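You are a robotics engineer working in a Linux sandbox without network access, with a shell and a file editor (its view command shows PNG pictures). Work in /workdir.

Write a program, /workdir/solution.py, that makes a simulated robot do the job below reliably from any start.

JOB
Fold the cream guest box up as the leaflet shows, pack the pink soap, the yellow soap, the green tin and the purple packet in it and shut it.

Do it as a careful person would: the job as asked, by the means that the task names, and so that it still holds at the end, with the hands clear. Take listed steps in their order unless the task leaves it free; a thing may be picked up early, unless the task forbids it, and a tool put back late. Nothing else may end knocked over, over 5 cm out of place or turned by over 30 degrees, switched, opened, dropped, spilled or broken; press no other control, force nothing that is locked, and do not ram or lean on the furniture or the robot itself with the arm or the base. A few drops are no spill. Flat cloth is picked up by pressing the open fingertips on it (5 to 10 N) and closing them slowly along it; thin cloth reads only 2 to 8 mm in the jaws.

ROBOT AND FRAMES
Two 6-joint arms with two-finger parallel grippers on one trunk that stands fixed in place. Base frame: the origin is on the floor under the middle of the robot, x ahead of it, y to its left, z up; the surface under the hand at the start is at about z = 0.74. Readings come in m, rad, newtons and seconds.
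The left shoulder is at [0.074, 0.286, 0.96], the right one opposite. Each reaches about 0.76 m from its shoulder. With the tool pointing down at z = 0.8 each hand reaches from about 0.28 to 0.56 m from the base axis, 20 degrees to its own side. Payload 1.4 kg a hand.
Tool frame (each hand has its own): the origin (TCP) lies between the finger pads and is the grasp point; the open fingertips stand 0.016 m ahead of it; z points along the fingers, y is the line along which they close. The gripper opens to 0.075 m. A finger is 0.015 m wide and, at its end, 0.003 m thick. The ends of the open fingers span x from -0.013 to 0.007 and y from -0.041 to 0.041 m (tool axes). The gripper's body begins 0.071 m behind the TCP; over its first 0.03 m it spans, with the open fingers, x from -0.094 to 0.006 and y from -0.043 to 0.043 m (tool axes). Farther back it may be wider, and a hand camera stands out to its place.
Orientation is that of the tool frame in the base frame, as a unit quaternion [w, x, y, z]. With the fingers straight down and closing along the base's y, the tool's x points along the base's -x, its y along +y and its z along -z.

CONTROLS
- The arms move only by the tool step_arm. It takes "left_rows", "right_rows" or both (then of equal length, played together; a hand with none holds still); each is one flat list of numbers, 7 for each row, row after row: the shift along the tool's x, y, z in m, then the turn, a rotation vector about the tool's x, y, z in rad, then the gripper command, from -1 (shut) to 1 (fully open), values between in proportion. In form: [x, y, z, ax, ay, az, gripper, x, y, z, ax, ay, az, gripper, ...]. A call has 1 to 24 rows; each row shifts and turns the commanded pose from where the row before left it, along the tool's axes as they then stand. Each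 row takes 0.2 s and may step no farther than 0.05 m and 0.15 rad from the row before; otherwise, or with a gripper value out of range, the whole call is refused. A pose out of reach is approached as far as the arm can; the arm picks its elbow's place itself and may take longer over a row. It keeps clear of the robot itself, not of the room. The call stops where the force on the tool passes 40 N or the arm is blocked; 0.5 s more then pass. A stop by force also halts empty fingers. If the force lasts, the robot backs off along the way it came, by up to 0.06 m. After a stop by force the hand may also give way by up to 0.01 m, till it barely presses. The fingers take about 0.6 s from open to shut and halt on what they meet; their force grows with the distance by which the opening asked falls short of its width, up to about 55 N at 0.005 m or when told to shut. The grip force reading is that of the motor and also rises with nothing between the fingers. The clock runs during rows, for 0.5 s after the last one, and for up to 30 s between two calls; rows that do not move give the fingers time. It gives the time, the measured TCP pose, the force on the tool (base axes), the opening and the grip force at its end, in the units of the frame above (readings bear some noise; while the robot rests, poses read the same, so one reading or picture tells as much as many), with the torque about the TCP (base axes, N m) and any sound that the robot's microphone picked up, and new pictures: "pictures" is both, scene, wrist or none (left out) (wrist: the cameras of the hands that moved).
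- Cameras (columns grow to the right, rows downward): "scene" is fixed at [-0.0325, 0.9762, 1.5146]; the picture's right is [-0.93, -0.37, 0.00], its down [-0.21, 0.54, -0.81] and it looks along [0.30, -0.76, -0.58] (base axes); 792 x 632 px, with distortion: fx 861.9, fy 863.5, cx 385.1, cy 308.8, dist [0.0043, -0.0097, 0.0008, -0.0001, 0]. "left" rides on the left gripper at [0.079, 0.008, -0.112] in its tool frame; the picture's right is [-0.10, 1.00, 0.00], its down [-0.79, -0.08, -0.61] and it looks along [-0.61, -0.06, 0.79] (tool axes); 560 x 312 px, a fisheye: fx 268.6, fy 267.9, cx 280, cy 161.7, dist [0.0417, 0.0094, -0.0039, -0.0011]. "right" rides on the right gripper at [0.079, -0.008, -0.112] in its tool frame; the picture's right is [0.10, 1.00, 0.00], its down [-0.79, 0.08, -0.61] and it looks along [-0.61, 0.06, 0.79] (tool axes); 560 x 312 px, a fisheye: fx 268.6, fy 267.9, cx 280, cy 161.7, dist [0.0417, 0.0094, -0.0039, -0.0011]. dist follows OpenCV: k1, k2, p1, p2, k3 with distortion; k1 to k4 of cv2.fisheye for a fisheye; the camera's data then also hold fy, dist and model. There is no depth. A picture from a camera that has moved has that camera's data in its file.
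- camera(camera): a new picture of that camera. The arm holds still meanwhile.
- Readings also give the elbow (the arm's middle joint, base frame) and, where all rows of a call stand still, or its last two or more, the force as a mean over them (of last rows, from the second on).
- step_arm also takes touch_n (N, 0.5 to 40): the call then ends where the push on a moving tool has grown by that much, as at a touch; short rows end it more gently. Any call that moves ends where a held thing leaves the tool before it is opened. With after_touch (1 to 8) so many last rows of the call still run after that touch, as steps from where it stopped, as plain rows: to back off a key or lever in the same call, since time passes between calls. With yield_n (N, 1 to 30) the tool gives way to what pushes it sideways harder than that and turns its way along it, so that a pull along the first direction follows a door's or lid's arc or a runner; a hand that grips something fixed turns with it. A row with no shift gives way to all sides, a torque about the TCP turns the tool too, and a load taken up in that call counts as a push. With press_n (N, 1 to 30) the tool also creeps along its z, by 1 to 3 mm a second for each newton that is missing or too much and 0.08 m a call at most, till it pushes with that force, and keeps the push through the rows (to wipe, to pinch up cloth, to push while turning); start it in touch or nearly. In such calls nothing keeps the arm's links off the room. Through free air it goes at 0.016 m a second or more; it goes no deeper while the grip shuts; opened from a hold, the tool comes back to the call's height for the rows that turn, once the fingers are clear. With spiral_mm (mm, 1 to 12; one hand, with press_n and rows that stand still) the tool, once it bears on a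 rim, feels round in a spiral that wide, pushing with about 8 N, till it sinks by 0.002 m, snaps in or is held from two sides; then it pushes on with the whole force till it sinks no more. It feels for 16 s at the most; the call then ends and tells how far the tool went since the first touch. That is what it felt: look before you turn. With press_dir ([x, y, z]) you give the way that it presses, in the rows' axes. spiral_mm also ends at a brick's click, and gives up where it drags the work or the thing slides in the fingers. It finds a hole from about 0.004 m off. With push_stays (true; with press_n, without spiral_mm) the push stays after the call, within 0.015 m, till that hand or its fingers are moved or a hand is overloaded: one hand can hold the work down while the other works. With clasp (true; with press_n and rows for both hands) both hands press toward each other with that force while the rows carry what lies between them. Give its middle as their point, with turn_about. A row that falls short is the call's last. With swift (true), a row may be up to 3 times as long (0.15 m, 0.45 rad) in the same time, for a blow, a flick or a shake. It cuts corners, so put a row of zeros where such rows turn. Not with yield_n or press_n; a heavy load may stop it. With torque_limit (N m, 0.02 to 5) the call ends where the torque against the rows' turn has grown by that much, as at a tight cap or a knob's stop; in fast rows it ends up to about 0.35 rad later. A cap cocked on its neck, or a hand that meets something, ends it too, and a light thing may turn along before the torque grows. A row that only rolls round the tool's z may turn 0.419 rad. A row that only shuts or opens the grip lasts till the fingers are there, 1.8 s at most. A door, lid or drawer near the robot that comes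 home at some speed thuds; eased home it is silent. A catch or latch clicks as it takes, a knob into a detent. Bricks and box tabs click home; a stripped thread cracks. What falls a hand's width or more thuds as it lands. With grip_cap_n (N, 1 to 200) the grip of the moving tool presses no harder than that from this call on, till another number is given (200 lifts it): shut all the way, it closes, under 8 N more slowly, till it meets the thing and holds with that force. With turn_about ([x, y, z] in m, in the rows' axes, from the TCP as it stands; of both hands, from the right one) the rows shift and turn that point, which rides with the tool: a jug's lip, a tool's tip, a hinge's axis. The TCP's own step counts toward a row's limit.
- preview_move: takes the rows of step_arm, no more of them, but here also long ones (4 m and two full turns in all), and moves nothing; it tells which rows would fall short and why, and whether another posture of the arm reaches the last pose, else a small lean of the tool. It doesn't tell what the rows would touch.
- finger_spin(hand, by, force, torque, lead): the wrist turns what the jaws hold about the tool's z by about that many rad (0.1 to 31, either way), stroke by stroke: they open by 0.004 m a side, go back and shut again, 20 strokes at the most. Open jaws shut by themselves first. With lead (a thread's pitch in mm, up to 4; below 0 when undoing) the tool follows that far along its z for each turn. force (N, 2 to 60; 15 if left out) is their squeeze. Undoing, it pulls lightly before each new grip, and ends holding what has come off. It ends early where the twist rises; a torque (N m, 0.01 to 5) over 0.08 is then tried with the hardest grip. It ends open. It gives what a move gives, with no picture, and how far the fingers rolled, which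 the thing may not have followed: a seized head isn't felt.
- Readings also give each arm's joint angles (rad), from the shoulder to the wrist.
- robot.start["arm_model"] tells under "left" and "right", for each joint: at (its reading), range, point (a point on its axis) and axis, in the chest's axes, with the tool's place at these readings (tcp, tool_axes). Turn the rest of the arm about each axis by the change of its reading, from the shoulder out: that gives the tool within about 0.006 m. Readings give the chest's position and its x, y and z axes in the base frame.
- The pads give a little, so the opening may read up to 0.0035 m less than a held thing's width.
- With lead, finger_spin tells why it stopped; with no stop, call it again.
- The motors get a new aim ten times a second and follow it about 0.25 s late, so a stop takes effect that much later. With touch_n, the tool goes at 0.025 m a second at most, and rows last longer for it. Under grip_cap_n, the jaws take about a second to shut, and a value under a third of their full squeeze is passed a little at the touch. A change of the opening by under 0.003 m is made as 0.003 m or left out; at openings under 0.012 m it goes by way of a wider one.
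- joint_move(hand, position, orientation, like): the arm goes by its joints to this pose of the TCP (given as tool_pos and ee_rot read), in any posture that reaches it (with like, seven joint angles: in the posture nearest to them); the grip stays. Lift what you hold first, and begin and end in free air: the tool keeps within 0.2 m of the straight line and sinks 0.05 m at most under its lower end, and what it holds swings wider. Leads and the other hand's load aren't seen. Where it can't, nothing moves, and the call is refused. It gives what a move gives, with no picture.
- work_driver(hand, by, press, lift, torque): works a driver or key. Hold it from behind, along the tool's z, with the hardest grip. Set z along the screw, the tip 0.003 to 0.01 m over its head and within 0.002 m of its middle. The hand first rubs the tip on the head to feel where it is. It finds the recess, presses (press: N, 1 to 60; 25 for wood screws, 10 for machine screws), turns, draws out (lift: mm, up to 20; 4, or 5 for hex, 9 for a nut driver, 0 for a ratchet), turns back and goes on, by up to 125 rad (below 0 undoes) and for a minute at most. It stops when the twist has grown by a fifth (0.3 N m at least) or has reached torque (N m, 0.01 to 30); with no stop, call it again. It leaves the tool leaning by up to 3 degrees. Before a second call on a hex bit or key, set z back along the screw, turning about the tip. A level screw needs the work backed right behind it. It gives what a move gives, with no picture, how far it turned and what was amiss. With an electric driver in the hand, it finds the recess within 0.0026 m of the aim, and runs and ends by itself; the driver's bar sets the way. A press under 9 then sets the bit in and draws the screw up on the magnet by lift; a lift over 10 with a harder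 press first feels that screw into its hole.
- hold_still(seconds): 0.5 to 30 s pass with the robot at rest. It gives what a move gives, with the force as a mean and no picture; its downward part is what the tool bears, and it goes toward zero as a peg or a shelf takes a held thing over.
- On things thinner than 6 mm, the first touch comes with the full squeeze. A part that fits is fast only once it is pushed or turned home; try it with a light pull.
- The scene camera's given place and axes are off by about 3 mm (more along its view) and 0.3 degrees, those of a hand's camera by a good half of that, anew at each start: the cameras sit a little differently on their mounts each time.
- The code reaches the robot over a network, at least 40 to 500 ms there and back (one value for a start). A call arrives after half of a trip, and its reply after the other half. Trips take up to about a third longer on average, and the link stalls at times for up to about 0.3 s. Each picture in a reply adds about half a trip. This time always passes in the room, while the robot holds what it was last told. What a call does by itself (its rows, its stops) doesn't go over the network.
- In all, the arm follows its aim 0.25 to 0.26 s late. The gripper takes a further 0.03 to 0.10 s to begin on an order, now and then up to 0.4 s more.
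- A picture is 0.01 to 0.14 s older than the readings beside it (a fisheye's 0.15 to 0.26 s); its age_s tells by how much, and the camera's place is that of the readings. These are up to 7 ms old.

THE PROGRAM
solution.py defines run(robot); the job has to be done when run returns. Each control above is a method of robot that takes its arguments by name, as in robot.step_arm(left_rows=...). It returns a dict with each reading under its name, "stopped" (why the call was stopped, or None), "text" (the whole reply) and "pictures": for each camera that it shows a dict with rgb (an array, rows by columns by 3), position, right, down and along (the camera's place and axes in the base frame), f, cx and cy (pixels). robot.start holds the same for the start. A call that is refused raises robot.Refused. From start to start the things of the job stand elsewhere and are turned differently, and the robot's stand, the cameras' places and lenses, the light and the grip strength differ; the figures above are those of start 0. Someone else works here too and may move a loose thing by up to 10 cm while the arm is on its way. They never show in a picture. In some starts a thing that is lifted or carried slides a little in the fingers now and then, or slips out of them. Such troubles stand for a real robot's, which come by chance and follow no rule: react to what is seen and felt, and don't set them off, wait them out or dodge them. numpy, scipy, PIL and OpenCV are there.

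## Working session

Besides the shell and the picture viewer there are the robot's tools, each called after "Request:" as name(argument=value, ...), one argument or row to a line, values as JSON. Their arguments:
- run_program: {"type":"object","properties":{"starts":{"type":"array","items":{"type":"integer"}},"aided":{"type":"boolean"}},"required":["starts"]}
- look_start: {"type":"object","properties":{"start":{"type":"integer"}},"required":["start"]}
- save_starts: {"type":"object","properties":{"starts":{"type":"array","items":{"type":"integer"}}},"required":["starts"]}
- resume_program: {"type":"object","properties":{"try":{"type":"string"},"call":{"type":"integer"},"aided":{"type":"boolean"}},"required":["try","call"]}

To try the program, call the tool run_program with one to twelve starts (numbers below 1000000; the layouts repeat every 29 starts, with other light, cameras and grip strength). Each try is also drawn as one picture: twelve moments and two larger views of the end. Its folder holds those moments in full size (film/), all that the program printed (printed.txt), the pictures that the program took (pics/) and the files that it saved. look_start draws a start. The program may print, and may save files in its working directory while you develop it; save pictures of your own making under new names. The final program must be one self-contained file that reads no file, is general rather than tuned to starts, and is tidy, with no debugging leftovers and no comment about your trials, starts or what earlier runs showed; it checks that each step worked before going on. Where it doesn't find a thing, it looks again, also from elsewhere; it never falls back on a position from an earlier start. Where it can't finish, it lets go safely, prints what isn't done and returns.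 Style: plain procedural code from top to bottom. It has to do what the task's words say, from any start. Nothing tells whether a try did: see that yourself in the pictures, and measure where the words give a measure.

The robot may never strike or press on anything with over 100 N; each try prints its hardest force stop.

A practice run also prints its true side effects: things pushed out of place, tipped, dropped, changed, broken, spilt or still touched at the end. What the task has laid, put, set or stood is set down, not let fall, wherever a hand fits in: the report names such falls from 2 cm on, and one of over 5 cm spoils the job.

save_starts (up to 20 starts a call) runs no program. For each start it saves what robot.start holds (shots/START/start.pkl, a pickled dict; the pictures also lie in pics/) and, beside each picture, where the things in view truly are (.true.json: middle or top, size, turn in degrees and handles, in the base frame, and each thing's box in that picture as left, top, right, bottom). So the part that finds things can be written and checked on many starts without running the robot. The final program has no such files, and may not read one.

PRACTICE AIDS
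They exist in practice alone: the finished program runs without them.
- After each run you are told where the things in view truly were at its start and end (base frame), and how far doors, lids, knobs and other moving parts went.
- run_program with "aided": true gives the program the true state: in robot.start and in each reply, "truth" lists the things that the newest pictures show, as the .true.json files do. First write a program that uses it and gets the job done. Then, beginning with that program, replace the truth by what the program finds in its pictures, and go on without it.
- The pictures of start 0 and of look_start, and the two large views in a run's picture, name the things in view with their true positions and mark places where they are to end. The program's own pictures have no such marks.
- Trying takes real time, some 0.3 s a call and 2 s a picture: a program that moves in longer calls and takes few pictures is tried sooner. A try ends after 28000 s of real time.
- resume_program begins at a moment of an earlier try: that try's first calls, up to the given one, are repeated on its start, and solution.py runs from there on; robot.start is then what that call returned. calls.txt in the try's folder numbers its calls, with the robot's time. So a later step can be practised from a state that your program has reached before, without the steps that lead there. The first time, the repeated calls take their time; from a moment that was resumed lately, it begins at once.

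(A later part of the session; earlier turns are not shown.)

```bash
cd /workdir && cat src/40_box.py; cat dev/hook.py; cat dev/mk.sh; ls dev | tr '\n' ' '
```

```text
# ---------------------------------------------------------------------------------- the blank

CARD = 2.7
HALF = CARD / 2
SIDE = {-1: 'left', 1: 'right'}


def panel_table():
    """Each panel's parent and its outline on the flat blank, which begins and ends on its hinge."""
    def both_halves(corners):
        return corners + [(-x, y) for x, y in corners[::-1]]

    panels = {'front wall': ('base', both_halves([(88, -66.5), (88, -105.6)])),
              'wall top': ('front wall', both_halves([(84.5, -105.6), (84.5, -112.4)])),
              'inner wall': ('wall top', both_halves([(84.5, -112.4), (81, -151), (65.5, -151), (64, -154),
                                                      (32, -154), (30.5, -151)])),
              'back wall': ('base', both_halves([(88, 66.5), (88, 105.6)])),
              'lid': ('back wall', both_halves([(82.1, 105.6), (82.1, 228.7)])),
              'lid flap': ('lid', both_halves([(76.8, 228.7), (66.5, 259)]))}
    for sign, side in SIDE.items():
        for name, parent, corners in (
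                ('side', 'base', [(86.5, -64.5), (126, -64.5), (126, 64.5), (86.5, 64.5)]),
                ('front ear', side + ' side', [(89.5, -63), (89.5, -115), (114, -115), (124, -96), (124, -63)]),
                ('back ear', side + ' side', [(89.5, 63), (89.5, 109), (114.5, 109), (124, 90), (124, 63)]),
                ('lid wing', 'lid', [(82.1, 111.6), (94, 116), (102, 124), (113.3, 144), (113.3, 210.5),
                                     (82.1, 222.5)])):
            panels[f'{side} {name}'] = parent, [(sign * x, y) for x, y in corners]
    table = {}
    for name, (parent, corners) in panels.items():
        outline = np.array([(x, y, HALF) for x, y in corners])
        if np.cross(outline[-1] - outline[0], outline.mean(0) - outline[0])[2] > 0:
            outline = outline[::-1]
        axis = unit(outline[0] - outline[-1])
        table[name] = dict(parent=parent, outline=outline, axis=axis, outward=np.cross([0, 0, 1], axis))
    return table


PANELS = panel_table()
NUMBER = {name: number for number, name in enumerate(['base', *PANELS])}
BASE = np.array([(-86.5, -66.5, HALF), (86.5, -66.5, HALF), (86.5, 66.5, HALF), (-86.5, 66.5, HALF)])
OUTLINES = [BASE] + [panel['outline'] for panel in PANELS.values()]
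CHART_ORIGIN = np.array([140, 170])


def chart_of_panels():
    """Which panel (-1: none) lies at each mm of the flat blank."""
    chart = np.full((440, 280), -1, np.int32)
    for number, outline in enumerate(OUTLINES):
        cv2.fillPoly(chart, [(outline[:, :2] + CHART_ORIGIN).round().astype(np.int32)], number)
    return chart


CHART = chart_of_panels()


def panel_at(points):
    x, y = np.moveaxis(np.clip(points[..., :2] + CHART_ORIGIN + 0.5, 0, [279, 439]).astype(int), -1, 0)
    return CHART[y, x]


def edge_samples():
    """Points along all cut edges and hinges of the flat blank."""
    rows = []
    for name, panel in PANELS.items():
        outline = panel['outline']
        children = [NUMBER[child] for child in PANELS if PANELS[child]['parent'] == name]
        for i, end in enumerate(outline):
            length, tangent = np.linalg.norm(end - outline[i - 1]), unit(end - outline[i - 1])
            outward = np.cross(tangent, [0, 0, 1])
            for s in np.linspace(4, length - 4, int(length / 4 - 0.5) * (length > 9)):
                point = end - s * tangent
                neighbour = panel_at(point + 3.5 * outward)
                if neighbour not in children:
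                    rows.append((point, tangent, outward, NUMBER[name], NUMBER[panel['parent']], i == 0, neighbour))
    names = 'point', 'tangent', 'outward', 'panel', 'parent', 'hinge', 'neighbour'
    return SimpleNamespace(**{name: np.array(column) for name, column in zip(names, zip(*rows))})


SAMPLES = edge_samples()
RIM = SAMPLES.neighbour < 0


def panel_frames(pose, folds):
    """The rotation and shift that take each panel from the flat blank to its place on the table."""
    turns, shifts = [rot_z(pose[2])], [np.array([pose[0], pose[1], 0])]
    for name, panel in PANELS.items():
        parent, pivot = NUMBER[panel['parent']], panel['outline'][0]
        turns.append(turns[parent] @ rotation(panel['axis'] * np.radians(folds[name])))
        shifts.append(shifts[parent] + (turns[parent] - turns[-1]) @ pivot)
    return np.array(turns), np.array(shifts)


def box_edges(view, pose, folds):
    """Points on the lines that the box shows from a camera, their tangents, and which of them face it.

    A cut edge shows the line of its nearer face and, where the cut is in sight, that of the farther
    one as well. A hinge shows as a line where it forms the outline.
    """
    turns, shifts = panel_frames(pose, folds)
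    own = turns[SAMPLES.panel]
    points, tangents, outward = (np.einsum('nij,nj->ni', own, v)
                                 for v in (SAMPLES.point, SAMPLES.tangent, SAMPLES.outward))
    points += shifts[SAMPLES.panel]
    sight = unit(view['p'] - points)
    nearer = own[:, :, 2] * np.sign((own[:, :, 2] * sight).sum(1, keepdims=True))
    sideways = unit(np.cross(tangents, sight))
    sideways *= np.sign((sideways * outward).sum(1, keepdims=True))
    in_outline = (np.einsum('nij,nj->ni', turns[SAMPLES.parent], SAMPLES.outward) * sideways).sum(1) < 0
    in_slit = ~RIM & ((turns[SAMPLES.neighbour][:, :, 2] * own[:, :, 2]).sum(1) > 0.997)
    first = points + HALF * np.where(SAMPLES.hinge[:, None], sideways, nearer)
    facing = np.r_[np.where(SAMPLES.hinge, in_outline, ~in_slit),
                   ~SAMPLES.hinge & ~in_slit & ((outward * sight).sum(1) > 0.1)]
    return np.vstack([first, points - HALF * nearer]), np.vstack([tangents, tangents]), facing


def behind_card(view, pose, folds, points, wanted):
    """Which of the points of box_edges other wanted panels hide."""
    turns, shifts = panel_frames(pose, folds)
    local = (points - shifts[:, None]) @ turns
    sight = unit(view['p'] - points) @ turns
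    distance = (HALF - local[..., 2]) / (sight[..., 2] + 1e-9)
    numbers = np.arange(len(turns))[:, None]
    hit = (panel_at(local + distance[..., None] * sight) == numbers) & (distance > 0)
    return (hit & (numbers != np.tile(SAMPLES.panel, 2)))[wanted].any(0)


def hangs_on(name, others):
    return name in others or name in PANELS and hangs_on(PANELS[name]['parent'], others)


def edges_in_sight(view, pose, folds, without=()):
    points, tangents, facing = box_edges(view, pose, folds)
    wanted = np.array([not hangs_on(name, without) for name in NUMBER])
    hidden = behind_card(view, pose, folds, points, wanted)
    chosen = np.flatnonzero(wanted[np.tile(SAMPLES.panel, 2)] & facing & ~hidden)
    return points[chosen], tangents[chosen], chosen


# ---------------------------------------------------------------------------------- seeing the box

def search_pose(views, pose, folds, without, reach, step, yaw_reach):
    """The pose on a grid round pose at which the box's edges meet those of the pictures best."""
    views = [widened(view, max(2, round(step * (1.5 if view['fisheye'] else 1)))) for view in views]
    offsets = np.arange(-reach, reach + 0.1, step)
    shifts = np.array([(x, y, 0) for x in offsets for y in offsets])
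    stride = 2 + step // 3
    best, best_reward = pose, -np.inf
    for yaw in np.arange(-yaw_reach, yaw_reach + 0.1, step / 2):
        reward = -(np.linalg.norm(shifts, axis=1) / reach + abs(yaw) / yaw_reach)
        for view in views:
            points, tangents, _ = edges_in_sight(view, pose + [0, 0, yaw], folds, without)
            reward += stride * edge_reward(view, points[::stride] + shifts[:, None], tangents[::stride])
        if reward.max() > best_reward:
            best, best_reward = pose + shifts[reward.argmax()] + [0, 0, yaw], reward.max()
    return best


def aligned(view, pose, folds, without):
    """The view shifted by a few pixels, so that it agrees with the leading camera about the box."""
    pixels, _, layer, share = edge_pixels(view, *edges_in_sight(view, pose, folds, without)[:2])
    shifts = np.array(list(np.ndindex(17, 17))) - 8
    reward = view['reward'][(layer, *pixel_index(view, pixels + shifts[:, None]))] @ share
    return dict(view, centre=view['centre'] + shifts[np.argmax(reward - 0.5 * np.linalg.norm(shifts, axis=1))])


def any_fold(name, low, high):
    """The states to choose from for one fold."""
    return [{name: float(angle)} for angle in range(low, high + 1, 2)]


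def search_states(views, pose, folds, states, without):
    """The state that explains most edges which no other panel explains, and its lead over all unlike it."""
    moving = np.array([hangs_on(name, states[0]) for name in NUMBER])[np.tile(SAMPLES.panel, 2)]
    rewards = np.zeros(len(states))
    for view in views:
        points, tangents, _ = edges_in_sight(view, pose, folds, [*without, *states[0]])
        strokes = project(view, points[:, None] + tangents[:, None] * [[-2], [2]]).round().astype(np.int32)
        taken = cv2.polylines(np.zeros(view['hidden'].shape, np.uint8), list(strokes), False, 1, 5) > 0
        for number, state in enumerate(states):
            points, tangents, chosen = edges_in_sight(view, pose, {**folds, **state}, without)
            pixels, _, layer, share = edge_pixels(view, points, tangents)
            index = pixel_index(view, pixels)
            reward = view['reward'][(layer, *index)]
            rewards[number] += np.where(moving[chosen] & taken[index], np.minimum(reward, 0), reward) @ share
    angles = np.cumsum([list(state.values()) for state in states], 1)
    unlike = abs(angles - angles[rewards.argmax()]).max(1) > 14
    return states[rewards.argmax()], rewards.max() - rewards[unlike].max(initial=-np.inf)


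def refine_box(views, pose, folds, spreads, reaches, without=()):
    """Fit the pose and the folds named in spreads; also tell how many edge points are in sight and found."""
    def unpack(x):
        slips = x[3 + len(spreads):].reshape(-1, 2)
        return (x[:3], {**folds, **dict(zip(spreads, x[3:]))},
                [dict(view, centre=view['centre'] + slip) for view, slip in zip(views, slips)])

    def misfit(x):
        x_pose, x_folds, x_views = unpack(x)
        return np.concatenate([((project(view, box_edges(view, x_pose, x_folds)[0][chosen]) - pixels) * normals).sum(1)
                               for view, (chosen, pixels, normals) in zip(x_views, matches)])

    x = expected = np.r_[pose, [folds[name] for name in spreads], np.zeros(2 * len(views))]
    spread = np.r_[10, 10, 5, list(spreads.values()), 0.15, 0.15, np.ones(2 * len(views) - 2)]
    for reach in reaches:
        now_pose, now_folds, now_views = unpack(x)
        matches, clear, share = [], [], []
        for view in now_views:
            points, tangents, chosen = edges_in_sight(view, now_pose, now_folds, without)
            pixels, normals, clearness = nearest_edges(view, points, tangents, reach)
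            matches.append((chosen, pixels, normals))
            clear = np.r_[clear, clearness]
            share = np.r_[share, edge_pixels(view, points, tangents)[3]]
        x = robust_fit(misfit, 2 * clear, x, expected, spread, 0.4 * reach)
    found = share @ ((abs(misfit(x)) < 1.3) & (clear > 0.12 * share))
    return (*unpack(x)[:2], share.sum(), found)


def fit_box(views, choices, reach, step, yaw_reach, as_expected=False):
    """Find the box near where it was; choices holds a list of states for each part that may have moved."""
    folds, lead = dict(box.folds), np.inf
    loose = waiting = [name for states in choices for name in states[0]]
    unsure = [] if as_expected else loose
    pose = search_pose(views, box.pose, folds, unsure, reach, step, yaw_reach)
    if step > 3:
        pose = search_pose(views, pose, folds, unsure, 12, 2, 5)
    pose = refine_box(views, pose, folds, {}, (4, 2.5), unsure)[0]
    views = [widened(views[0], 2)] + [aligned(widened(view, 2), pose, folds, unsure) for view in views[1:]]
    for states in choices:
        waiting = waiting[len(states[0]):]
        state, margin = search_states(views, pose, folds, states, waiting)
        folds, lead = {**folds, **state}, min(lead, margin)
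    spreads = {name: 6 if name in loose else 2 for name in PANELS if name in loose or folds[name] != 0}
    pose, fitted, in_sight, found = refine_box(views, pose, folds, spreads, (3, 2, 2))
    folds.update({name: fitted[name] for name in loose})
    return SimpleNamespace(pose=pose, folds=folds, found=found, share=found / (in_sight + 1), lead=lead)


def lid_total():
    return box.folds['back wall'] + box.folds['lid']


def look(hand, *choices, earlier=()):
    """Update the box's pose and folds from all cameras, led by that of this hand; in doubt look from higher up."""
    earlier = list(earlier)
    for height, heading in ((150, -25), (200, 20), (None, None)):
        views = [take_view(camera) for camera in (hand, 'scene', OTHER[hand])] + earlier
        fit = fit_box(views, choices, 24, 3, 12, as_expected=lid_total() > 140)     # the lid then hides the rest
        if fit.share < 0.55:
            fit = max(fit, fit_box(views, choices, 160, 8, 90), key=lambda fit: fit.found)
        if fit.found > 60 and fit.share > 0.45 and (fit.lead > 2.5 or not height):
            box.pose, box.folds = fit.pose, fit.folds
            return
        if height:
            earlier.append(views[0])
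            height = max(height, aimed_tip(hand)[0][2])
            rise(hand, height)
            y = box.pose[1] + (60 if hand == 'left' else -170)
            travel_over(hand, (min(box.pose[0] - 20, 380), y, height), attitude(heading, 12, 180))
    raise RuntimeError('the box cannot be made out')


def go_to_viewpoint(hand, p, R):
    arms[hand].finger = 0
    rise(hand, min(p[2], 75))
    travel(hand, p, R, 75)


def look_from(hand, p, R, *choices):
    go_to_viewpoint(hand, p, R)
    look(hand, *choices)


# ======================= practice hooks (not part of the final program) =======================
import pickle, sys, time, os, traceback
np.set_printoptions(precision=1, suppress=True, linewidth=200)
D = dict(T={}, old={}, gauge=None, n=0, fresh=set())
SHORT = {'left side': 'LS', 'right side': 'RS', 'left front ear': 'lfe', 'right front ear': 'rfe', 'left back ear': 'lbe', 'right back ear': 'rbe', 'front wall': 'FW', 'wall top': 'WT', 'inner wall': 'IW', 'back wall': 'BW', 'lid': 'LID', 'left lid wing': 'lw', 'right lid wing': 'rw', 'lid flap': 'fl'}
def log(*a):
    with open('log.txt', 'a') as f: f.write(' '.join(map(str, (f"{job.reading['time_s']:.0f}",) + a)) + '\n')
def print(*a): log('PRINT', *a)
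def note(r):
    for t in r.get('truth', []): n = t['name'].replace('cream guest box ', ''); D['T'][n] = t; D['fresh'].add(n)
def fmt(v, n=0): return ','.join(f'{x:.{n}f}' for x in v)
def true_pose():
    b = D['T'].get('cream guest box')
    if not b: return None
    t = np.r_[np.array(b['centre'][:2]) * 1e3, b['yaw']]
    if D['gauge'] is None: return t
    e0, t0 = D['gauge']; return np.r_[from_box(into_box([t[0], t[1], 0], t0), e0)[:2], t[2] - t0[2] + e0[2]]
def pose_err():
    t = true_pose()
    return np.zeros(3) if t is None else np.r_[into_box([t[0], t[1], 0], box.pose)[:2], wrapped(t[2] - box.pose[2])]
def changed():
    out = []
    for k, v in SHORT.items():
        if k in D['T'] and abs(D['T'][k]['now'] - D['old'].get(k, 0)) > 1.4: D['old'][k] = D['T'][k]['now']; out.append(f"{v}={D['old'][k]:.0f}")
    return ' '.join(out)
class Spy:
    def __init__(s, r): s.r = r; s.start = r.start; s.Refused = getattr(r, 'Refused', KeyError); s.calls = 0; note(r.start)
    def __getattr__(s, name):
        def call(**k):
            try: r = getattr(s.r, name)(**k)
            except s.Refused as e: log('   !! refused', name, str(e)[:150]); raise
            note(r); s.calls += 1
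            if name in ('step_arm', 'joint_move'):
                extra = [l.replace('out of reach, approached as far as the arm can', 'OOR')[:160] for l in r['text'].split('\n') if l and not l.startswith(('time_s', 'left_', 'right_', 'chest', 'stops so')) and 'joints allow' not in l]
                if extra: log('   !!', name[0], [e.replace('; the commanded pose is now the measured one', '') for e in extra])
            return r
        return call
_move_together = move_together
def move_together(paths, **k):
    _move_together(paths, **k)
    f = sys._getframe(1)
    if f.f_code.co_name == 'move': f = f.f_back
    if f.f_code.co_name in ('travel', 'rise'):
        for h in paths:
            with open('track.txt', 'a') as o: o.write(f"{h[0] == 'r':d} " + ' '.join(f'{x:.4f}' for x in np.r_[job.reading['time_s'], arms[h].q, arms[h].heading, link_angles(h, *read_pose(h)) - arms[h].q]) + '\n')
        return
    e = pose_err(); r = job.reading
    log('.', f.f_code.co_name[:9], *[f"{h[0]}:{fmt(measured_tip(h), 1)} F{fmt(np.array(r[h + '_wrist_force']) @ rot_z(box.pose[2]))} g{read_gap(h):.1f}/{r[h + '_gripper_force']:.0f}" for h in paths], 'box' + fmt(e) if abs(e).max() > 2 else '', changed())
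_take_view = take_view; VIEWS = []
def take_view(c):
    v = _take_view(c); VIEWS.append({k: x for k, x in v.items() if k != 'edges'}); del VIEWS[:-4]; return v
_fit_box = fit_box
def fit_box(*a, **k):
    r = _fit_box(*a, **k); D['views'] = [{n: x for n, x in v.items() if n != 'edges'} for v in a[0]]; D['q'] = D.get('q', '') + f'{r.found:.0f}/{r.share:.2f}/{min(r.lead, 99):.0f} '; return r
_look = look
def look(hand, *choices, earlier=()):
    loose = [k for s in choices for k in s[0]]
    before = box.pose.copy(), dict(box.folds); D['fresh'] = set(); D['q'] = ''
    try: _look(hand, *choices, earlier=earlier)
    finally:
        D['n'] += 1; T = {k: D['T'][k]['now'] for k in SHORT if k in D['fresh']}
        pickle.dump(dict(views=D['views'], before=before, loose=choices, after=(box.pose, box.folds), true=(true_pose(), T), known={k: D['T'][k]['now'] for k in SHORT if k in D['T']}), open(f"look{D['n']:02d}.pkl", 'wb'))
        log(f"LOOK{D['n']}", fmt(box.pose), 'e' + fmt(pose_err(), 1), D['q'], *[f"{SHORT[k]}={box.folds[k]:.0f}" + (f"({T[k]:.0f})" if k in T else '') for k in SHORT if k in loose or k in T and abs(T[k] - box.folds[k]) > 5])
_fit_arm = fit_arm
def fit_arm(h, s):
    r = _fit_arm(h, s); D['cal' + h] = f"{h[0]} n{len(s)} res{r:.2f}"; return r
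_calibrate = calibrate
def calibrate(n):
    _calibrate(n); D['gauge'] = None; t = true_pose()
    if t is not None: D['gauge'] = box.pose.copy(), t
    log('CAL', D.get('calleft'), D.get('calright'), *[fmt(arms[h].errors[11:14], 1) for h in HANDS])
_survey_table = survey_table
def survey_table():
    _survey_table(); pickle.dump((VIEWS, box.pose, room.clearance), open('survey.pkl', 'wb')); log('SURVEY', room.near_edge, room.far_side.min())
_choose_first_side = choose_first_side
def choose_first_side():
    r = _choose_first_side(); log('PLAN', fmt(box.pose), '->', fmt(r[0]), r[1].name, r[1].heading, 'work', fmt(room.work_place)); return r
_find_in_view = find_in_view
def find_in_view(v, name):
    r = _find_in_view(v, name); t = D['T'].get(name); D['m'] = D.get('m', 0) + 1; e = ''
    if t and r and D['gauge']: e = 'e' + fmt(from_box(into_box(np.array(t['centre']) * 1e3 - TABLE, D['gauge'][1]), D['gauge'][0]) - r[0] * [1, 1, 0]) + f" yaw{r[1]}({t['yaw']:.0f}) tilt{t.get('tilt')}"
    pickle.dump(({k: x for k, x in v.items() if k != 'edges'}, name, r, t), open(f"find{D['m']:02d}.pkl", 'wb'))
    log(f"FIND{D['m']}", name[:4], r and fmt(into_box(r[0], box.pose)[:2]), e); return r
def mark(name):
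    pickle.dump((arms, box, room, D, {k: v for k, v in vars(job).items() if k not in ('robot', 'reading')}), open(f'state_{name}.pkl', 'wb')); log('MARK', name, 'call', job.robot.calls)
def restore(folder, name):
    a, b, r, d, j = pickle.load(open(f'/workdir/runs/{folder}/state_{name}.pkl', 'rb'))
    for h in HANDS: vars(arms[h]).update(vars(a[h]))
    vars(box).update(vars(b)); vars(room).update(vars(r)); D.update(d); vars(job).update(j)
    job.robot.calls = int([l for l in open(f'/workdir/runs/{folder}/log.txt') if f'MARK {name} ' in l][0].split()[-1])
def _marked(f):
    def g(*a): mark(f.__name__); return f(*a)
    g.__name__ = f.__name__
    return g
for _n in ('fold_side', 'fold_ears', 'fold_front', 'fold_wing', 'fold_lid', 'pack_things', 'shut_lid', 'lock_front', 'tuck_flap'):
    if _n in globals(): globals()[_n] = _marked(globals()[_n])
def prepare(robot):
    if robot.start.get('time_s', 1) == 0 and 'arm_model' in robot.start: return set_up(robot)
    job.robot, job.reading = robot, robot.start
    if 'left_tool_pos' not in robot.start: job.reading = robot.hold_still(seconds=.5)
_run = globals().get('run')
def run(robot):
    robot = Spy(robot)
    try:
        if "main" in globals() and robot.start.get('time_s', 1) != 0: prepare(robot); main()
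        else: _run(robot)
    except Exception: log('ERR', repr(sys.exc_info()[1]), [(f.name, f.lineno) for f in traceback.extract_tb(sys.exc_info()[2])][::-1])
    log('END cpu', round(time.process_time()), changed())
def auto_restore():
    import glob
    best = []
    for f in glob.glob('/workdir/runs/*/log.txt'):
        if f.split('/')[-2] < '067' or os.path.dirname(f) == os.getcwd(): continue
        seen = set()
        for l in open(f).readlines()[::-1]:
            w = l.split()
            if len(w) > 2 and w[1] == 'MARK' and w[2] not in seen:
                seen.add(w[2]); p = os.path.dirname(f) + f'/state_{w[2]}.pkl'
                if abs(float(w[0]) - job.robot.start['time_s']) < 25 and os.path.exists(p):
                    a = pickle.load(open(p, 'rb'))[0]
                    best.append((abs(float(w[0]) - job.robot.start['time_s']) + sum(np.linalg.norm(a[h].command[0] - read_pose(h)[0]) for h in HANDS) / 20, f.split('/')[-2], w[2], int(w[-1])))
    _, folder, name, calls = min(best); restore(folder, name); job.robot.calls = calls; log('RESUMED', folder, name); return name
_match_stance = match_stance
def match_stance(views, thing, place):
    r = _match_stance(views, thing, place); D['st'] = D.get('st', 0) + 1
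    pickle.dump(([{n: x for n, x in v.items() if n != 'edges'} for v in views], thing, place), open(f"stance{D['st']}.pkl", 'wb'))
    log('STANCE', thing.hue, f'{r[0]:.2f}', fmt(r[1][:2]), r[2]); return r
cd /workdir; cat src/*.py dev/hook.py ${1:+dev/$1.py} > solution.py
air.py air2.py air3.py ana.py ana2.py ana3.py ana4.py banked_079.py base.py chk.py cmp.py cmq.py col.py cov.py cz.py dry.py dry2.py dry_pack.py e1.py e2.py e3.py e4.py e5.py e6.py e7.py e8.py ed.py ef.py eg.py eh.py ei.py ends.py ev.py f2.py fitcal.py fl.sh hook.py kin.py le.py lg.sh lib.py lint.py load.py mk.sh mkset.py mont.py prim.py rc.py reach.py rf.py sc.py sf.py sg.py sl.py srch.py st.py st2.py sum.sh sv.py tc.py var_b.py var_c.py vis0.py x1.py x2.py x3.py x4.py x5.py x6.py x7.py 
```

```bash
cd /workdir && cat dev/air3.py; echo ------; cat dev/air2.py
```

```text
__name__ = 'x'; exec(open('/workdir/dev/air.py').read())
def balls(h, p, R, pose): return np.vstack(arm_parts(arms[h].chain, best_posture(h, p, R, 0, pose)[0], 0))
def gap(a, b): return (np.linalg.norm(a[:, None, :3] - b[:, :3], axis=-1) - a[:, None, 3] - b[:, 3]).min()
for pin_p in ((10, 22, CARD), (10, 0, CARD)):
    for sign, flip, lean, yaw in ((1, -1, 28, 45), (-1, 1, 30, 0), (-1, -1, 28, 0)):
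        pose = np.array([372., 145, yaw]); R = attitude(-25 - yaw, 38, -110 - yaw); b = balls('right', pin_p, R, pose); X, N, A = frame(sign, 56)
        print(sign, flip, can_hold('right', pin_p, R, pose), [round(gap(balls('left', on_lid(46, 56, 88, x=82.1 * sign) + 17 * (cos_sin(f) @ [X, N]), tool(sign, 56, f, flip, lean), pose), b)) for f in range(0, 161, 20)])
    pose = np.array([372., 145, 0]); b = balls('right', pin_p, attitude(-25, 38, -110), pose)
    for W, T in ((46, 56), (38, 46)):
        for x in (0, 40): print('flap', T, x, [round(gap(balls('left', on_lid(W, T, 123, x=x) + 10 * np.r_[0, cos_sin(T + f)], from_front(T + f - 90, 15), pose), b)) for f in range(70, 121, 10)])
print('ref front', gap(balls('left', (-24, 24, CARD), attitude(0, 27, 90), pose), balls('right', (FRONT_X, -62, 12), from_front(0), pose)))
------
__name__ = 'x'; exec(open('/workdir/dev/air.py').read())
W, T = 44, 54
def row(sign, flip, lean, pose, W=W, T=T):
    X, N, A = frame(sign, T)
    return ''.join(ok(on_lid(W, T, 88, x=82.1 * sign) + 17 * (cos_sin(f) @ [X, N]), tool(sign, T, f, flip, lean), np.array(pose, float)) for f in range(0, 161, 10))
for yaw in (35, 50, 65):
    for lean in (25, 35): print('R', yaw, lean, *[row(1, -1, lean, (x, y, yaw)) for x, y in ((350, 145), (375, 145), (400, 195), (375, 90))], row(1, -1, lean, (375, 145, yaw), 70, 80))
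for yaw in (-15, 0, 15):
    for flip, lean in ((1, 30), (-1, 25), (-1, 35)): print('L', yaw, flip, lean, *[row(-1, flip, lean, (x, y, yaw)) for x, y in ((350, 145), (375, 145), (400, 195), (375, 90))], row(-1, flip, lean, (375, 145, yaw), 70, 80))
for pitch in (10, 20):
    print('flap', pitch, *[''.join(ok(on_lid(W, T, 123) + 10 * np.r_[0, cos_sin(T + f)], from_front(T + f - 90, pitch), np.array(pose, float)) for f in range(0, 121, 10)) for pose in ((350, 145, 0), (375, 145, 0), (400, 195, 0))])
```

```bash
cd /workdir && cat dev/air.py; echo -----; cat dev/x7.py; echo -----; cat dev/dry2.py; echo ----; cat dev/ed.py dev/fl.sh dev/sum.sh; ls runs | grep 078; grep MARK runs/078_start187/log.txt
```

```text
exec(open('/workdir/dev/load.py').read())
set_up(Still(start(1003))); print(np.degrees(arms['left'].chain['limits']).T)
def frame(sign, T): return np.array([sign, 0, 0.]), np.r_[0, cos_sin(T + 90)], np.r_[0, cos_sin(T)]
def tool(sign, T, f, flip, lean):
    X, N, A = frame(sign, T); c, s = cos_sin(f); u = c * X + s * N; c, s = cos_sin(lean)
    z = -(c * A + s * u); x = flip * (c * u - s * A); return np.c_[x, np.cross(z, x), z]
def ok(p, R, pose):
    q, m = best_posture('left', p, R, 20, pose)
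    if m < -1: return 'X'
    if m < .1: l = arms['left'].chain['limits']; return str(1 + np.minimum(q - l[:, 0], l[:, 1] - q).argmin())
    return '.' if can_hold('left', p, R, pose) else 's'
if __name__ == '__main__':
  P = [np.array(p, float) for p in ((350, 145, 0), (375, 145, 0), (400, 195, 0))]
  for W, T in ((50, 60), (80, 90)):
    for sign, flip, lean in ((1, -1, 0), (1, -1, 15), (1, 1, 50), (1, 1, 70), (-1, 1, 30), (-1, 1, 45), (-1, -1, 0), (-1, -1, 25)):
        X, N, A = frame(sign, T)
        print(T, 'twist', sign, flip, lean, *[''.join(ok(on_lid(W, T, 88, x=82.1 * sign) + 20 * (cos_sin(f) @ [X, N]), tool(sign, T, f, flip, lean), pose) for f in range(0, 161, 10)) for pose in P])
    for sign, flip, lean in ((1, -1, 0), (1, -1, -10), (-1, 1, 50), (-1, 1, 40)):
        X, N, A = frame(sign, T)
        print(T, 'crimp', sign, flip, lean, *[''.join(ok(on_lid(W, T, 80, 10, x=55 * sign), tool(sign, T, -r, flip, lean), pose) for r in range(0, 61, 10)) for pose in P])
  for W, T in ((50, 60), (40, 50)):
    for h in (0, 180):
        print(T, 'flap', h, *[''.join(ok(on_lid(W, T, 123) + 10 * np.r_[0, cos_sin(T + f)], attitude(h, 90 - T - f, 90), pose) for f in range(0, 121, 10)) for pose in P])
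-----
def main():
    if job.robot.start['time_s'] > 1100:
        restore('076_start183', 'pack_things'); room.work_place = np.array([375., 78, 0]); box.pose = np.array([372., 82, -3])
        for h in HANDS:
            arms[h].pinning = None; arms[h].finger = 0; arms[h].squeeze = False; set_command(h, read_pose(h)); start_afresh(h)
        look('right'); room.things['green tin'] = np.array([446., -279, 25])
        carefully('right', lay_flat, 'green tin')
        for name in list(THINGS)[2:]: attempt(pack_thing, name)
    else:
        auto_restore(); attempt(fold_front)
        for sign in SIDE: attempt(fold_wing, sign)
        attempt(fold_lid); pack_things()
    attempt(shut_lid); print('done'); clear_hands()
-----
"""dry run of solution.py without physics: python3 dev/dry2.py start [edge far workx worky]"""
import sys,os; sys.path.insert(0,'/workdir/dev')
from vis0 import start,truth
import builtins
exec(compile(open('/workdir/solution.py').read(),'solution.py','exec'))
say=builtins.print; n=int(sys.argv[1]); A=[float(x) for x in sys.argv[2:]]; TR=truth(n); WORST={}
def log(*a):
    if a[0] in('ERR','PRINT','PLAN','END'): say(round(job.reading['time_s']),*a)
class Fake:
    def __init__(s):
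        s.start=start(n); s.r=dict(s.start,text='',stopped=None); s.c=None
    def step_arm(s,**kw):
        rows={h:np.reshape(kw[h+'_rows'],(-1,7)) for h in HANDS if h+'_rows' in kw}; k=len(list(rows.values())[0])
        if s.c is None: s.c={h:read_pose(h) for h in HANDS}; s.q={h:np.array(s.r[h+'_joint angles'])[JOINTS] for h in HANDS}; s.g={h:75 for h in HANDS}
        f=sys._getframe(1); names=[]
        while f: names.append(f.f_code.co_name); f=f.f_back
        names=[x for x in names if x not in('call','play_rows','move_together','move','carefully','g')]; tag='<'.join(names[:3])
        for i in range(k):
            jm=9
            for h in rows:
                r=rows[h][i]; p,R=s.c[h]; s.c[h]=(p+R@r[:3]*1e3,R@rotation(r[3:6])); s.q[h],m=inverse(arms[h].nominal,*s.c[h],s.q[h]); s.g[h]=(r[6]+1)*37.5
                if m<jm: jm=m; lim=arms[h].nominal['limits']; jn=h[0]+str(np.minimum(s.q[h]-lim[:,0],lim[:,1]-s.q[h]).argmin()+1)
            if i%2 and i<k-1: continue
            a,b=[np.vstack(arm_parts(arms[h].nominal,s.q[h],s.g[h])) for h in HANDS]
            ap=(np.linalg.norm(a[:,None,:3]-b[None,:,:3],axis=2)-a[:,None,3]-b[None,:,3]).min()
            for key,v,lo in (('apart',ap,8),('shelf',min(shelf_clearance((a if h=='left' else b)[:-2]) for h in rows),12),('joint '+jn,np.degrees(jm),3.5)):
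                if v<lo: WORST[tag,key]=min(WORST.get((tag,key),99),round(v))
        for h in HANDS:
            p,R=forward(arms[h].nominal,arms[h].q-arms[h].give)[:2]; s.r[h+'_tool_pos']=(p+TABLE)/1e3; s.r[h+'_ee_rot']=np.roll(Rotation.from_matrix(R).as_quat(),1); s.r[h+'_joint angles']=np.insert(arms[h].q,2,0); s.r[h+'_gripper_width']=max(s.g[h],HELD[0] if h=='right' else 2)/1e3
        s.r['time_s']+=k*.2+.8; return dict(s.r)
    def hold_still(s,seconds): s.r['time_s']+=seconds; return dict(s.r)
    def camera(s,camera): return s.start
HELD=[2]
def find_blank(): b=TR['cream guest box']; box.pose=np.r_[np.array(b['centre'][:2])*1e3,b['yaw']]
def take_view(c): return {}
def match_blank(v): return dict(p=0,R=0)
def refine_box(*a): return 0,0,100,90
def fit_arm(h,s): D['n'+h]=len(s); return 0
def survey_table():
    room.near_edge,fs=A[:2] if A else (200,620); room.far_side=np.where(CELL_Y>30,fs+.14*np.maximum(CELL_Y-110,0),796); room.clearance=np.full(CELLS.shape[:2],99.); say('cal',D['nleft'],D['nright'])
    for h in HANDS: step_aside(h)
if len(A)>2:
    def choose_work_place(): room.work_place=np.array([A[2],A[3],A[4] if len(A)>4 else 0])
def look(h,*loose,**k): D['n']+=1
def mark(n): pass
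_carefully=carefully
def carefully(h,step,*a):
    r=_carefully(h,step,*a); k=step.__name__
    if k in('pinch_up','turn_up','overbend'): box.folds[a[0].name]=dict(pinch_up=16,turn_up=55,overbend=87)[k]
    if k=='twist_ear': box.folds[ear_name(*a[:2])]=85
    if k=='raise_front': box.folds.update(zip(LOCKED_FRONT,(35,36,5)))
    if k=='lock_front': box.folds.update(zip(LOCKED_FRONT,(50,45,60)) if box.folds['front wall']<45 else LOCKED_FRONT)
    if k=='lock_front' and box.folds['front wall']>80: job.clicks=1
    if k=='lift_lid': box.folds['back wall']=21
    if k=='raise_back_wall': box.folds.update({'back wall':48,'lid':13})
    if k=='lower_lid': box.folds.update({'back wall':88,'lid':67})
    if k=='tuck_flap': box.folds.update({'back wall':88,'lid':92,'lid flap':88})
    return r
_free_lean=free_lean; LE=[]
def free_lean(flap,p,w,pose):
    r=_free_lean(flap,p,w,pose)
    if pose is box.pose and r!=w: LE.append(f'{SHORT[flap.name]}:{r}/{w}')
    return r
if os.path.exists('/workdir/dev/dry_pack.py'): exec(open('/workdir/dev/dry_pack.py').read())
os.chdir('/tmp'); run(Fake()); say('cal',D.get('nleft'),D.get('nright'),'looks',D['n'],*LE)
for k,v in WORST.items(): say('  ',*k,v)
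----
def sub(f,*pairs):
    f='/workdir/'+(f if '/' in f else 'src/'+f+'.py'); s=open(f).read()
    for a,b in pairs:
        assert s.count(a)==1,(f,a,s.count(a)); s=s.replace(a,b)
    open(f,'w').write(s)
def redef(f,name,text):
    import re
    f='/workdir/'+(f if '/' in f else 'src/'+f+'.py'); s=open(f).read(); i=s.index('\ndef '+name+'(')+1; m=re.compile(r'\n\n\n(?=\S)|\n*\Z').search(s,i)
    open(f,'w').write(s[:i]+text.strip('\n')+s[m.start():] if text else s[:i-3]+s[m.start():])
#!/bin/sh
# sh dev/fl.sh folder from-pattern lines width : compact log
awk -v p="$2" '$0 ~ p {g=1} g' runs/$1/log.txt | sed 's/the force on the tool passed its limit at/FORCE/; s/(the readings are from after the stop)//; s/the arm would meet the other arm/MEET/; s/the held thing left the tool/LEFT/; s/[lr][fb]e=[0-9]* *//g; s/[LR]S=[0-9]* *//g; s/stopped in row/row/' | cut -c1-${4:-130} | head -${3:-40}
for d in runs/$1_*; do echo "== ${d#runs/} $(grep MARK $d/log.txt | awk '{printf "%s@%s/%s ", substr($3,1,6),$1,$5}')"; grep -E 'PRINT|ERR|refused' $d/log.txt | sed 's/PRINT //; s/ was stopped//; s/not between the fingers/nbf/; s/folding the box, //; s/packing it, //' | cut -c1-${2:-110} | uniq -c -f1 | tail -n ${3:-8}; done
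078_start187
078_start189
078_start190
078_start191
078_start193
078_start194
078_start195
078_start196
078_start197
078_start199
078_start201
078_start202
153 MARK fold_side call 104
228 MARK fold_side call 148
328 MARK fold_ears call 217
395 MARK fold_ears call 241
474 MARK fold_front call 275
579 MARK lock_front call 346
630 MARK lock_front call 379
688 MARK fold_wing call 416
802 MARK fold_wing call 487
882 MARK fold_lid call 543
973 MARK pack_things call 596
1152 MARK shut_lid call 711
1171 MARK tuck_flap call 719
```

```bash
cd /workdir && sed -n 1,149p src/10_arms.py; grep -n "def draw_box_nearer" -A22 src/80_pack.py
```

```text
"""Fold the cream guest box from its flat blank, pack the four things in it and shut it.

Lengths are in mm, angles in degrees (joint angles in rad) and forces in N. Heights count from the
table top. The box frame has its origin in the middle of the box's base, with the front wall toward
-y. A fold reads 0 when flat and 90 when the box is shut.
"""
from types import SimpleNamespace

import cv2
import numpy as np
from scipy.ndimage import map_coordinates, minimum_filter1d
from scipy.spatial.transform import Rotation

HANDS = ('left', 'right')
OTHER = {'left': 'right', 'right': 'left'}
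TABLE = np.array([0, 0, 740.0])

job = SimpleNamespace()                             # the robot and its latest reading
arms = {hand: SimpleNamespace() for hand in HANDS}  # each arm's model and what it was last told
box = SimpleNamespace()                             # the box's pose and folds, as last seen
room = SimpleNamespace()                            # the table's edge and what stands round the box


# ---------------------------------------------------------------------------------- rotations

def cos_sin(angle):
    return np.array([np.cos(np.radians(angle)), np.sin(np.radians(angle))])


def rotation(vector):
    return cv2.Rodrigues(np.array(vector, float))[0]


def rotation_vector(matrix):
    return Rotation.from_matrix(matrix).as_rotvec()


def rot_x(angle):
    return rotation([np.radians(angle), 0, 0])


def rot_y(angle):
    return rotation([0, np.radians(angle), 0])


def rot_z(angle):
    return rotation([0, 0, np.radians(angle)])


def wrapped(angle):
    return (angle + 180) % 360 - 180


def unit(vectors):
    return vectors / (np.linalg.norm(vectors, axis=-1, keepdims=True) + 1e-9)


def attitude(heading, lean=0, toward=0):
    """Fingers down, their broad side toward heading; the hand leans over in the direction toward."""
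    return rot_z(toward) @ rot_y(lean) @ rot_z(heading - toward) @ np.diag([-1.0, 1, -1])


# ---------------------------------------------------------------------------------- the arms

JOINTS = [0, 1, 3, 4, 5, 6]
MID_POSTURE = np.array([0, 0.5, 1.3, 1.0, 1.57, 0])
LINK_WEIGHT = 9.81 * np.array([1.47, 0.98, 0.47, 0.4, 0.7])
STIFFNESS = np.array([80, 80, 80, 10, 10, 10]) * 1e3    # of the motors, N mm / rad
FLEX = np.array([0, 0.74, 0.74, 5, 5, 0]) / 1e6         # between motor and link, rad / N mm
PLAY = np.array([1.5, 0.6, 0.5, 0.3, 0, 0]) / 1e3       # half the backlash
LAG = np.array([2.2, 6.5, 5, 3.5, 4, 4.5]) / 1e3        # how far friction holds a motor back


def nominal_chain(start, hand):
    model = start['arm_model'][hand]
    chest = np.array(start['chest axes']).T
    origin = 1e3 * np.array(start['chest position']) - TABLE
    return dict(at=np.array(model['at'])[JOINTS],
                limits=np.array(model['range'])[JOINTS],
                points=1e3 * np.array(model['point'])[JOINTS] @ chest.T + origin,
                axes=unit(np.array(model['axis'])[JOINTS] @ chest.T),
                tcp=1e3 * chest @ model['tcp'] + origin,
                R=Rotation.from_matrix(chest @ np.array(model['tool_axes']).T).as_matrix())


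def corrected_chain(chain, errors):
    """The chain with six joint offsets, a shift of its foot and a tilt of its foot."""
    tilt = rotation([errors[9], errors[10], 0])
    foot = chain['points'][0]
    return dict(chain, at=chain['at'] - errors[:6], axes=chain['axes'] @ tilt.T, R=tilt @ chain['R'],
                points=(chain['points'] - foot) @ tilt.T + foot + errors[6:9],
                tcp=tilt @ (chain['tcp'] - foot) + foot + errors[6:9])


def forward(chain, q):
    """The tool's place and axes, and each joint's point and axis."""
    R, shift = np.eye(3), np.zeros(3)
    points, axes = np.empty((6, 3)), np.empty((6, 3))
    for i, angle in enumerate(q - chain['at']):
        points[i] = R @ chain['points'][i] + shift
        axes[i] = R @ chain['axes'][i]
        R = R @ rotation(chain['axes'][i] * angle)
        shift = points[i] - R @ chain['points'][i]
    return R @ chain['tcp'] + shift, R @ chain['R'], points, axes


def inverse(chain, p, R, q):
    """Joint angles near q for a tool pose, and their least distance from a limit (-9: out of reach)."""
    for _ in range(60):
        p_now, R_now, points, axes = forward(chain, q)
        error = np.r_[p - p_now, 200 * rotation_vector(R @ R_now.T)]
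        if np.linalg.norm(error) < 0.02:
            break
        J = np.vstack([np.cross(axes, p_now - points).T, 200 * axes.T])
        step = np.linalg.solve(J.T @ J + 10 * np.eye(6), J.T @ error)
        q = q + step * min(1, 0.4 / np.abs(step).max())
        q[2] = max(q[2], -0.1)
    margin = np.min([q - chain['limits'][:, 0], chain['limits'][:, 1] - q])
    return q, margin if np.linalg.norm(error) < 1 else -9


def row_of_balls(start, end, radius, count):
    return np.c_[np.linspace(start, end, count), np.full(count, radius)]


def arm_parts(chain, q, gap):
    """The arm as convex groups of balls (x, y, z, radius); the fingers and the palm come first."""
    p, R, points, axes = forward(chain, q)
    sections = ((14, -3, 3), (7, -9, 4), (0, -17, 5.5), (-10, -28, 7.5), (-20, -40, 11.5), (-32, -55, 17),
                (-52, -94, 23))
    hand = [np.vstack([row_of_balls([back + t / 2, side * (gap + t) / 2, z], [6 - t / 2, side * (gap + t) / 2, z],
                                    t / 2, 5) for z, back, t in sections]) for side in (-1, 1)]
    hand += [np.vstack([row_of_balls([-78, y, -80], [-10, y, -80], 19, 4) for y in (-25, 0, 25)]),
             row_of_balls([-44, 0, -165], [-44, 0, -110], 33, 3),
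             row_of_balls([-10, 0, -112], [70, 0, -112], 7, 6),
             np.array([[82, 0, -116, 17]])]
    forearm = unit(points[3] - points[2])
    wrist = p + R @ [-44, 0, -165]
    outward = unit(points[4] - wrist)
    return [np.c_[part[:, :3] @ R.T + p, part[:, 3]] for part in hand] + [
        row_of_balls(points[3] + 35 * outward, wrist + 60 * outward, 36, 3),
        row_of_balls(points[2] + 58 * np.cross(forearm, axes[2]) + 15 * forearm, points[3], 36, 8),
        row_of_balls(0.3 * points[1] + 0.7 * points[2], points[2], 45, 2)]


def shelf_clearance(balls):
    """How far the balls keep from the shelf that carries the arms."""
    beyond = np.maximum(abs(balls[:, :3] - [40, 0, 90]) - [120, 430, 30], 0)
    return (np.linalg.norm(beyond, axis=1) - balls[:, 3]).min()
296:def draw_box_nearer(folding_place):
297-    """The right hand, which still pins the base, pulls the box to where it reaches all of the inside."""
298-    x, y, _ = folding_place
299-    room.work_place = np.array([np.clip(room.near_edge + 92, min(x, 370), x), y - 70, 0])
300-    stand_by()
301-    if arms['right'].pinning:
302-        drag('right', room.work_place)
303-    look_from('right', (0, -20, 90), packing_attitude(90))
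304-
305-
306-def pack_thing(name):
307-    for _ in range(6):
308-        if off_place() > 30:
309-            bring_to_work_place(20)
310-            stand_by()
311-        if carefully('right', pack, name, *find_thing(name)):
312-            if in_box(find_thing(name)[0]):
313-                return
314-        elif THINGS[name].size[0] == THINGS[name].size[1]:
315-            carefully('right', lay_flat, name)
316-    if not in_box(find_thing(name)[0]):
317-        raise RuntimeError(f'the {name} could not be packed')
```

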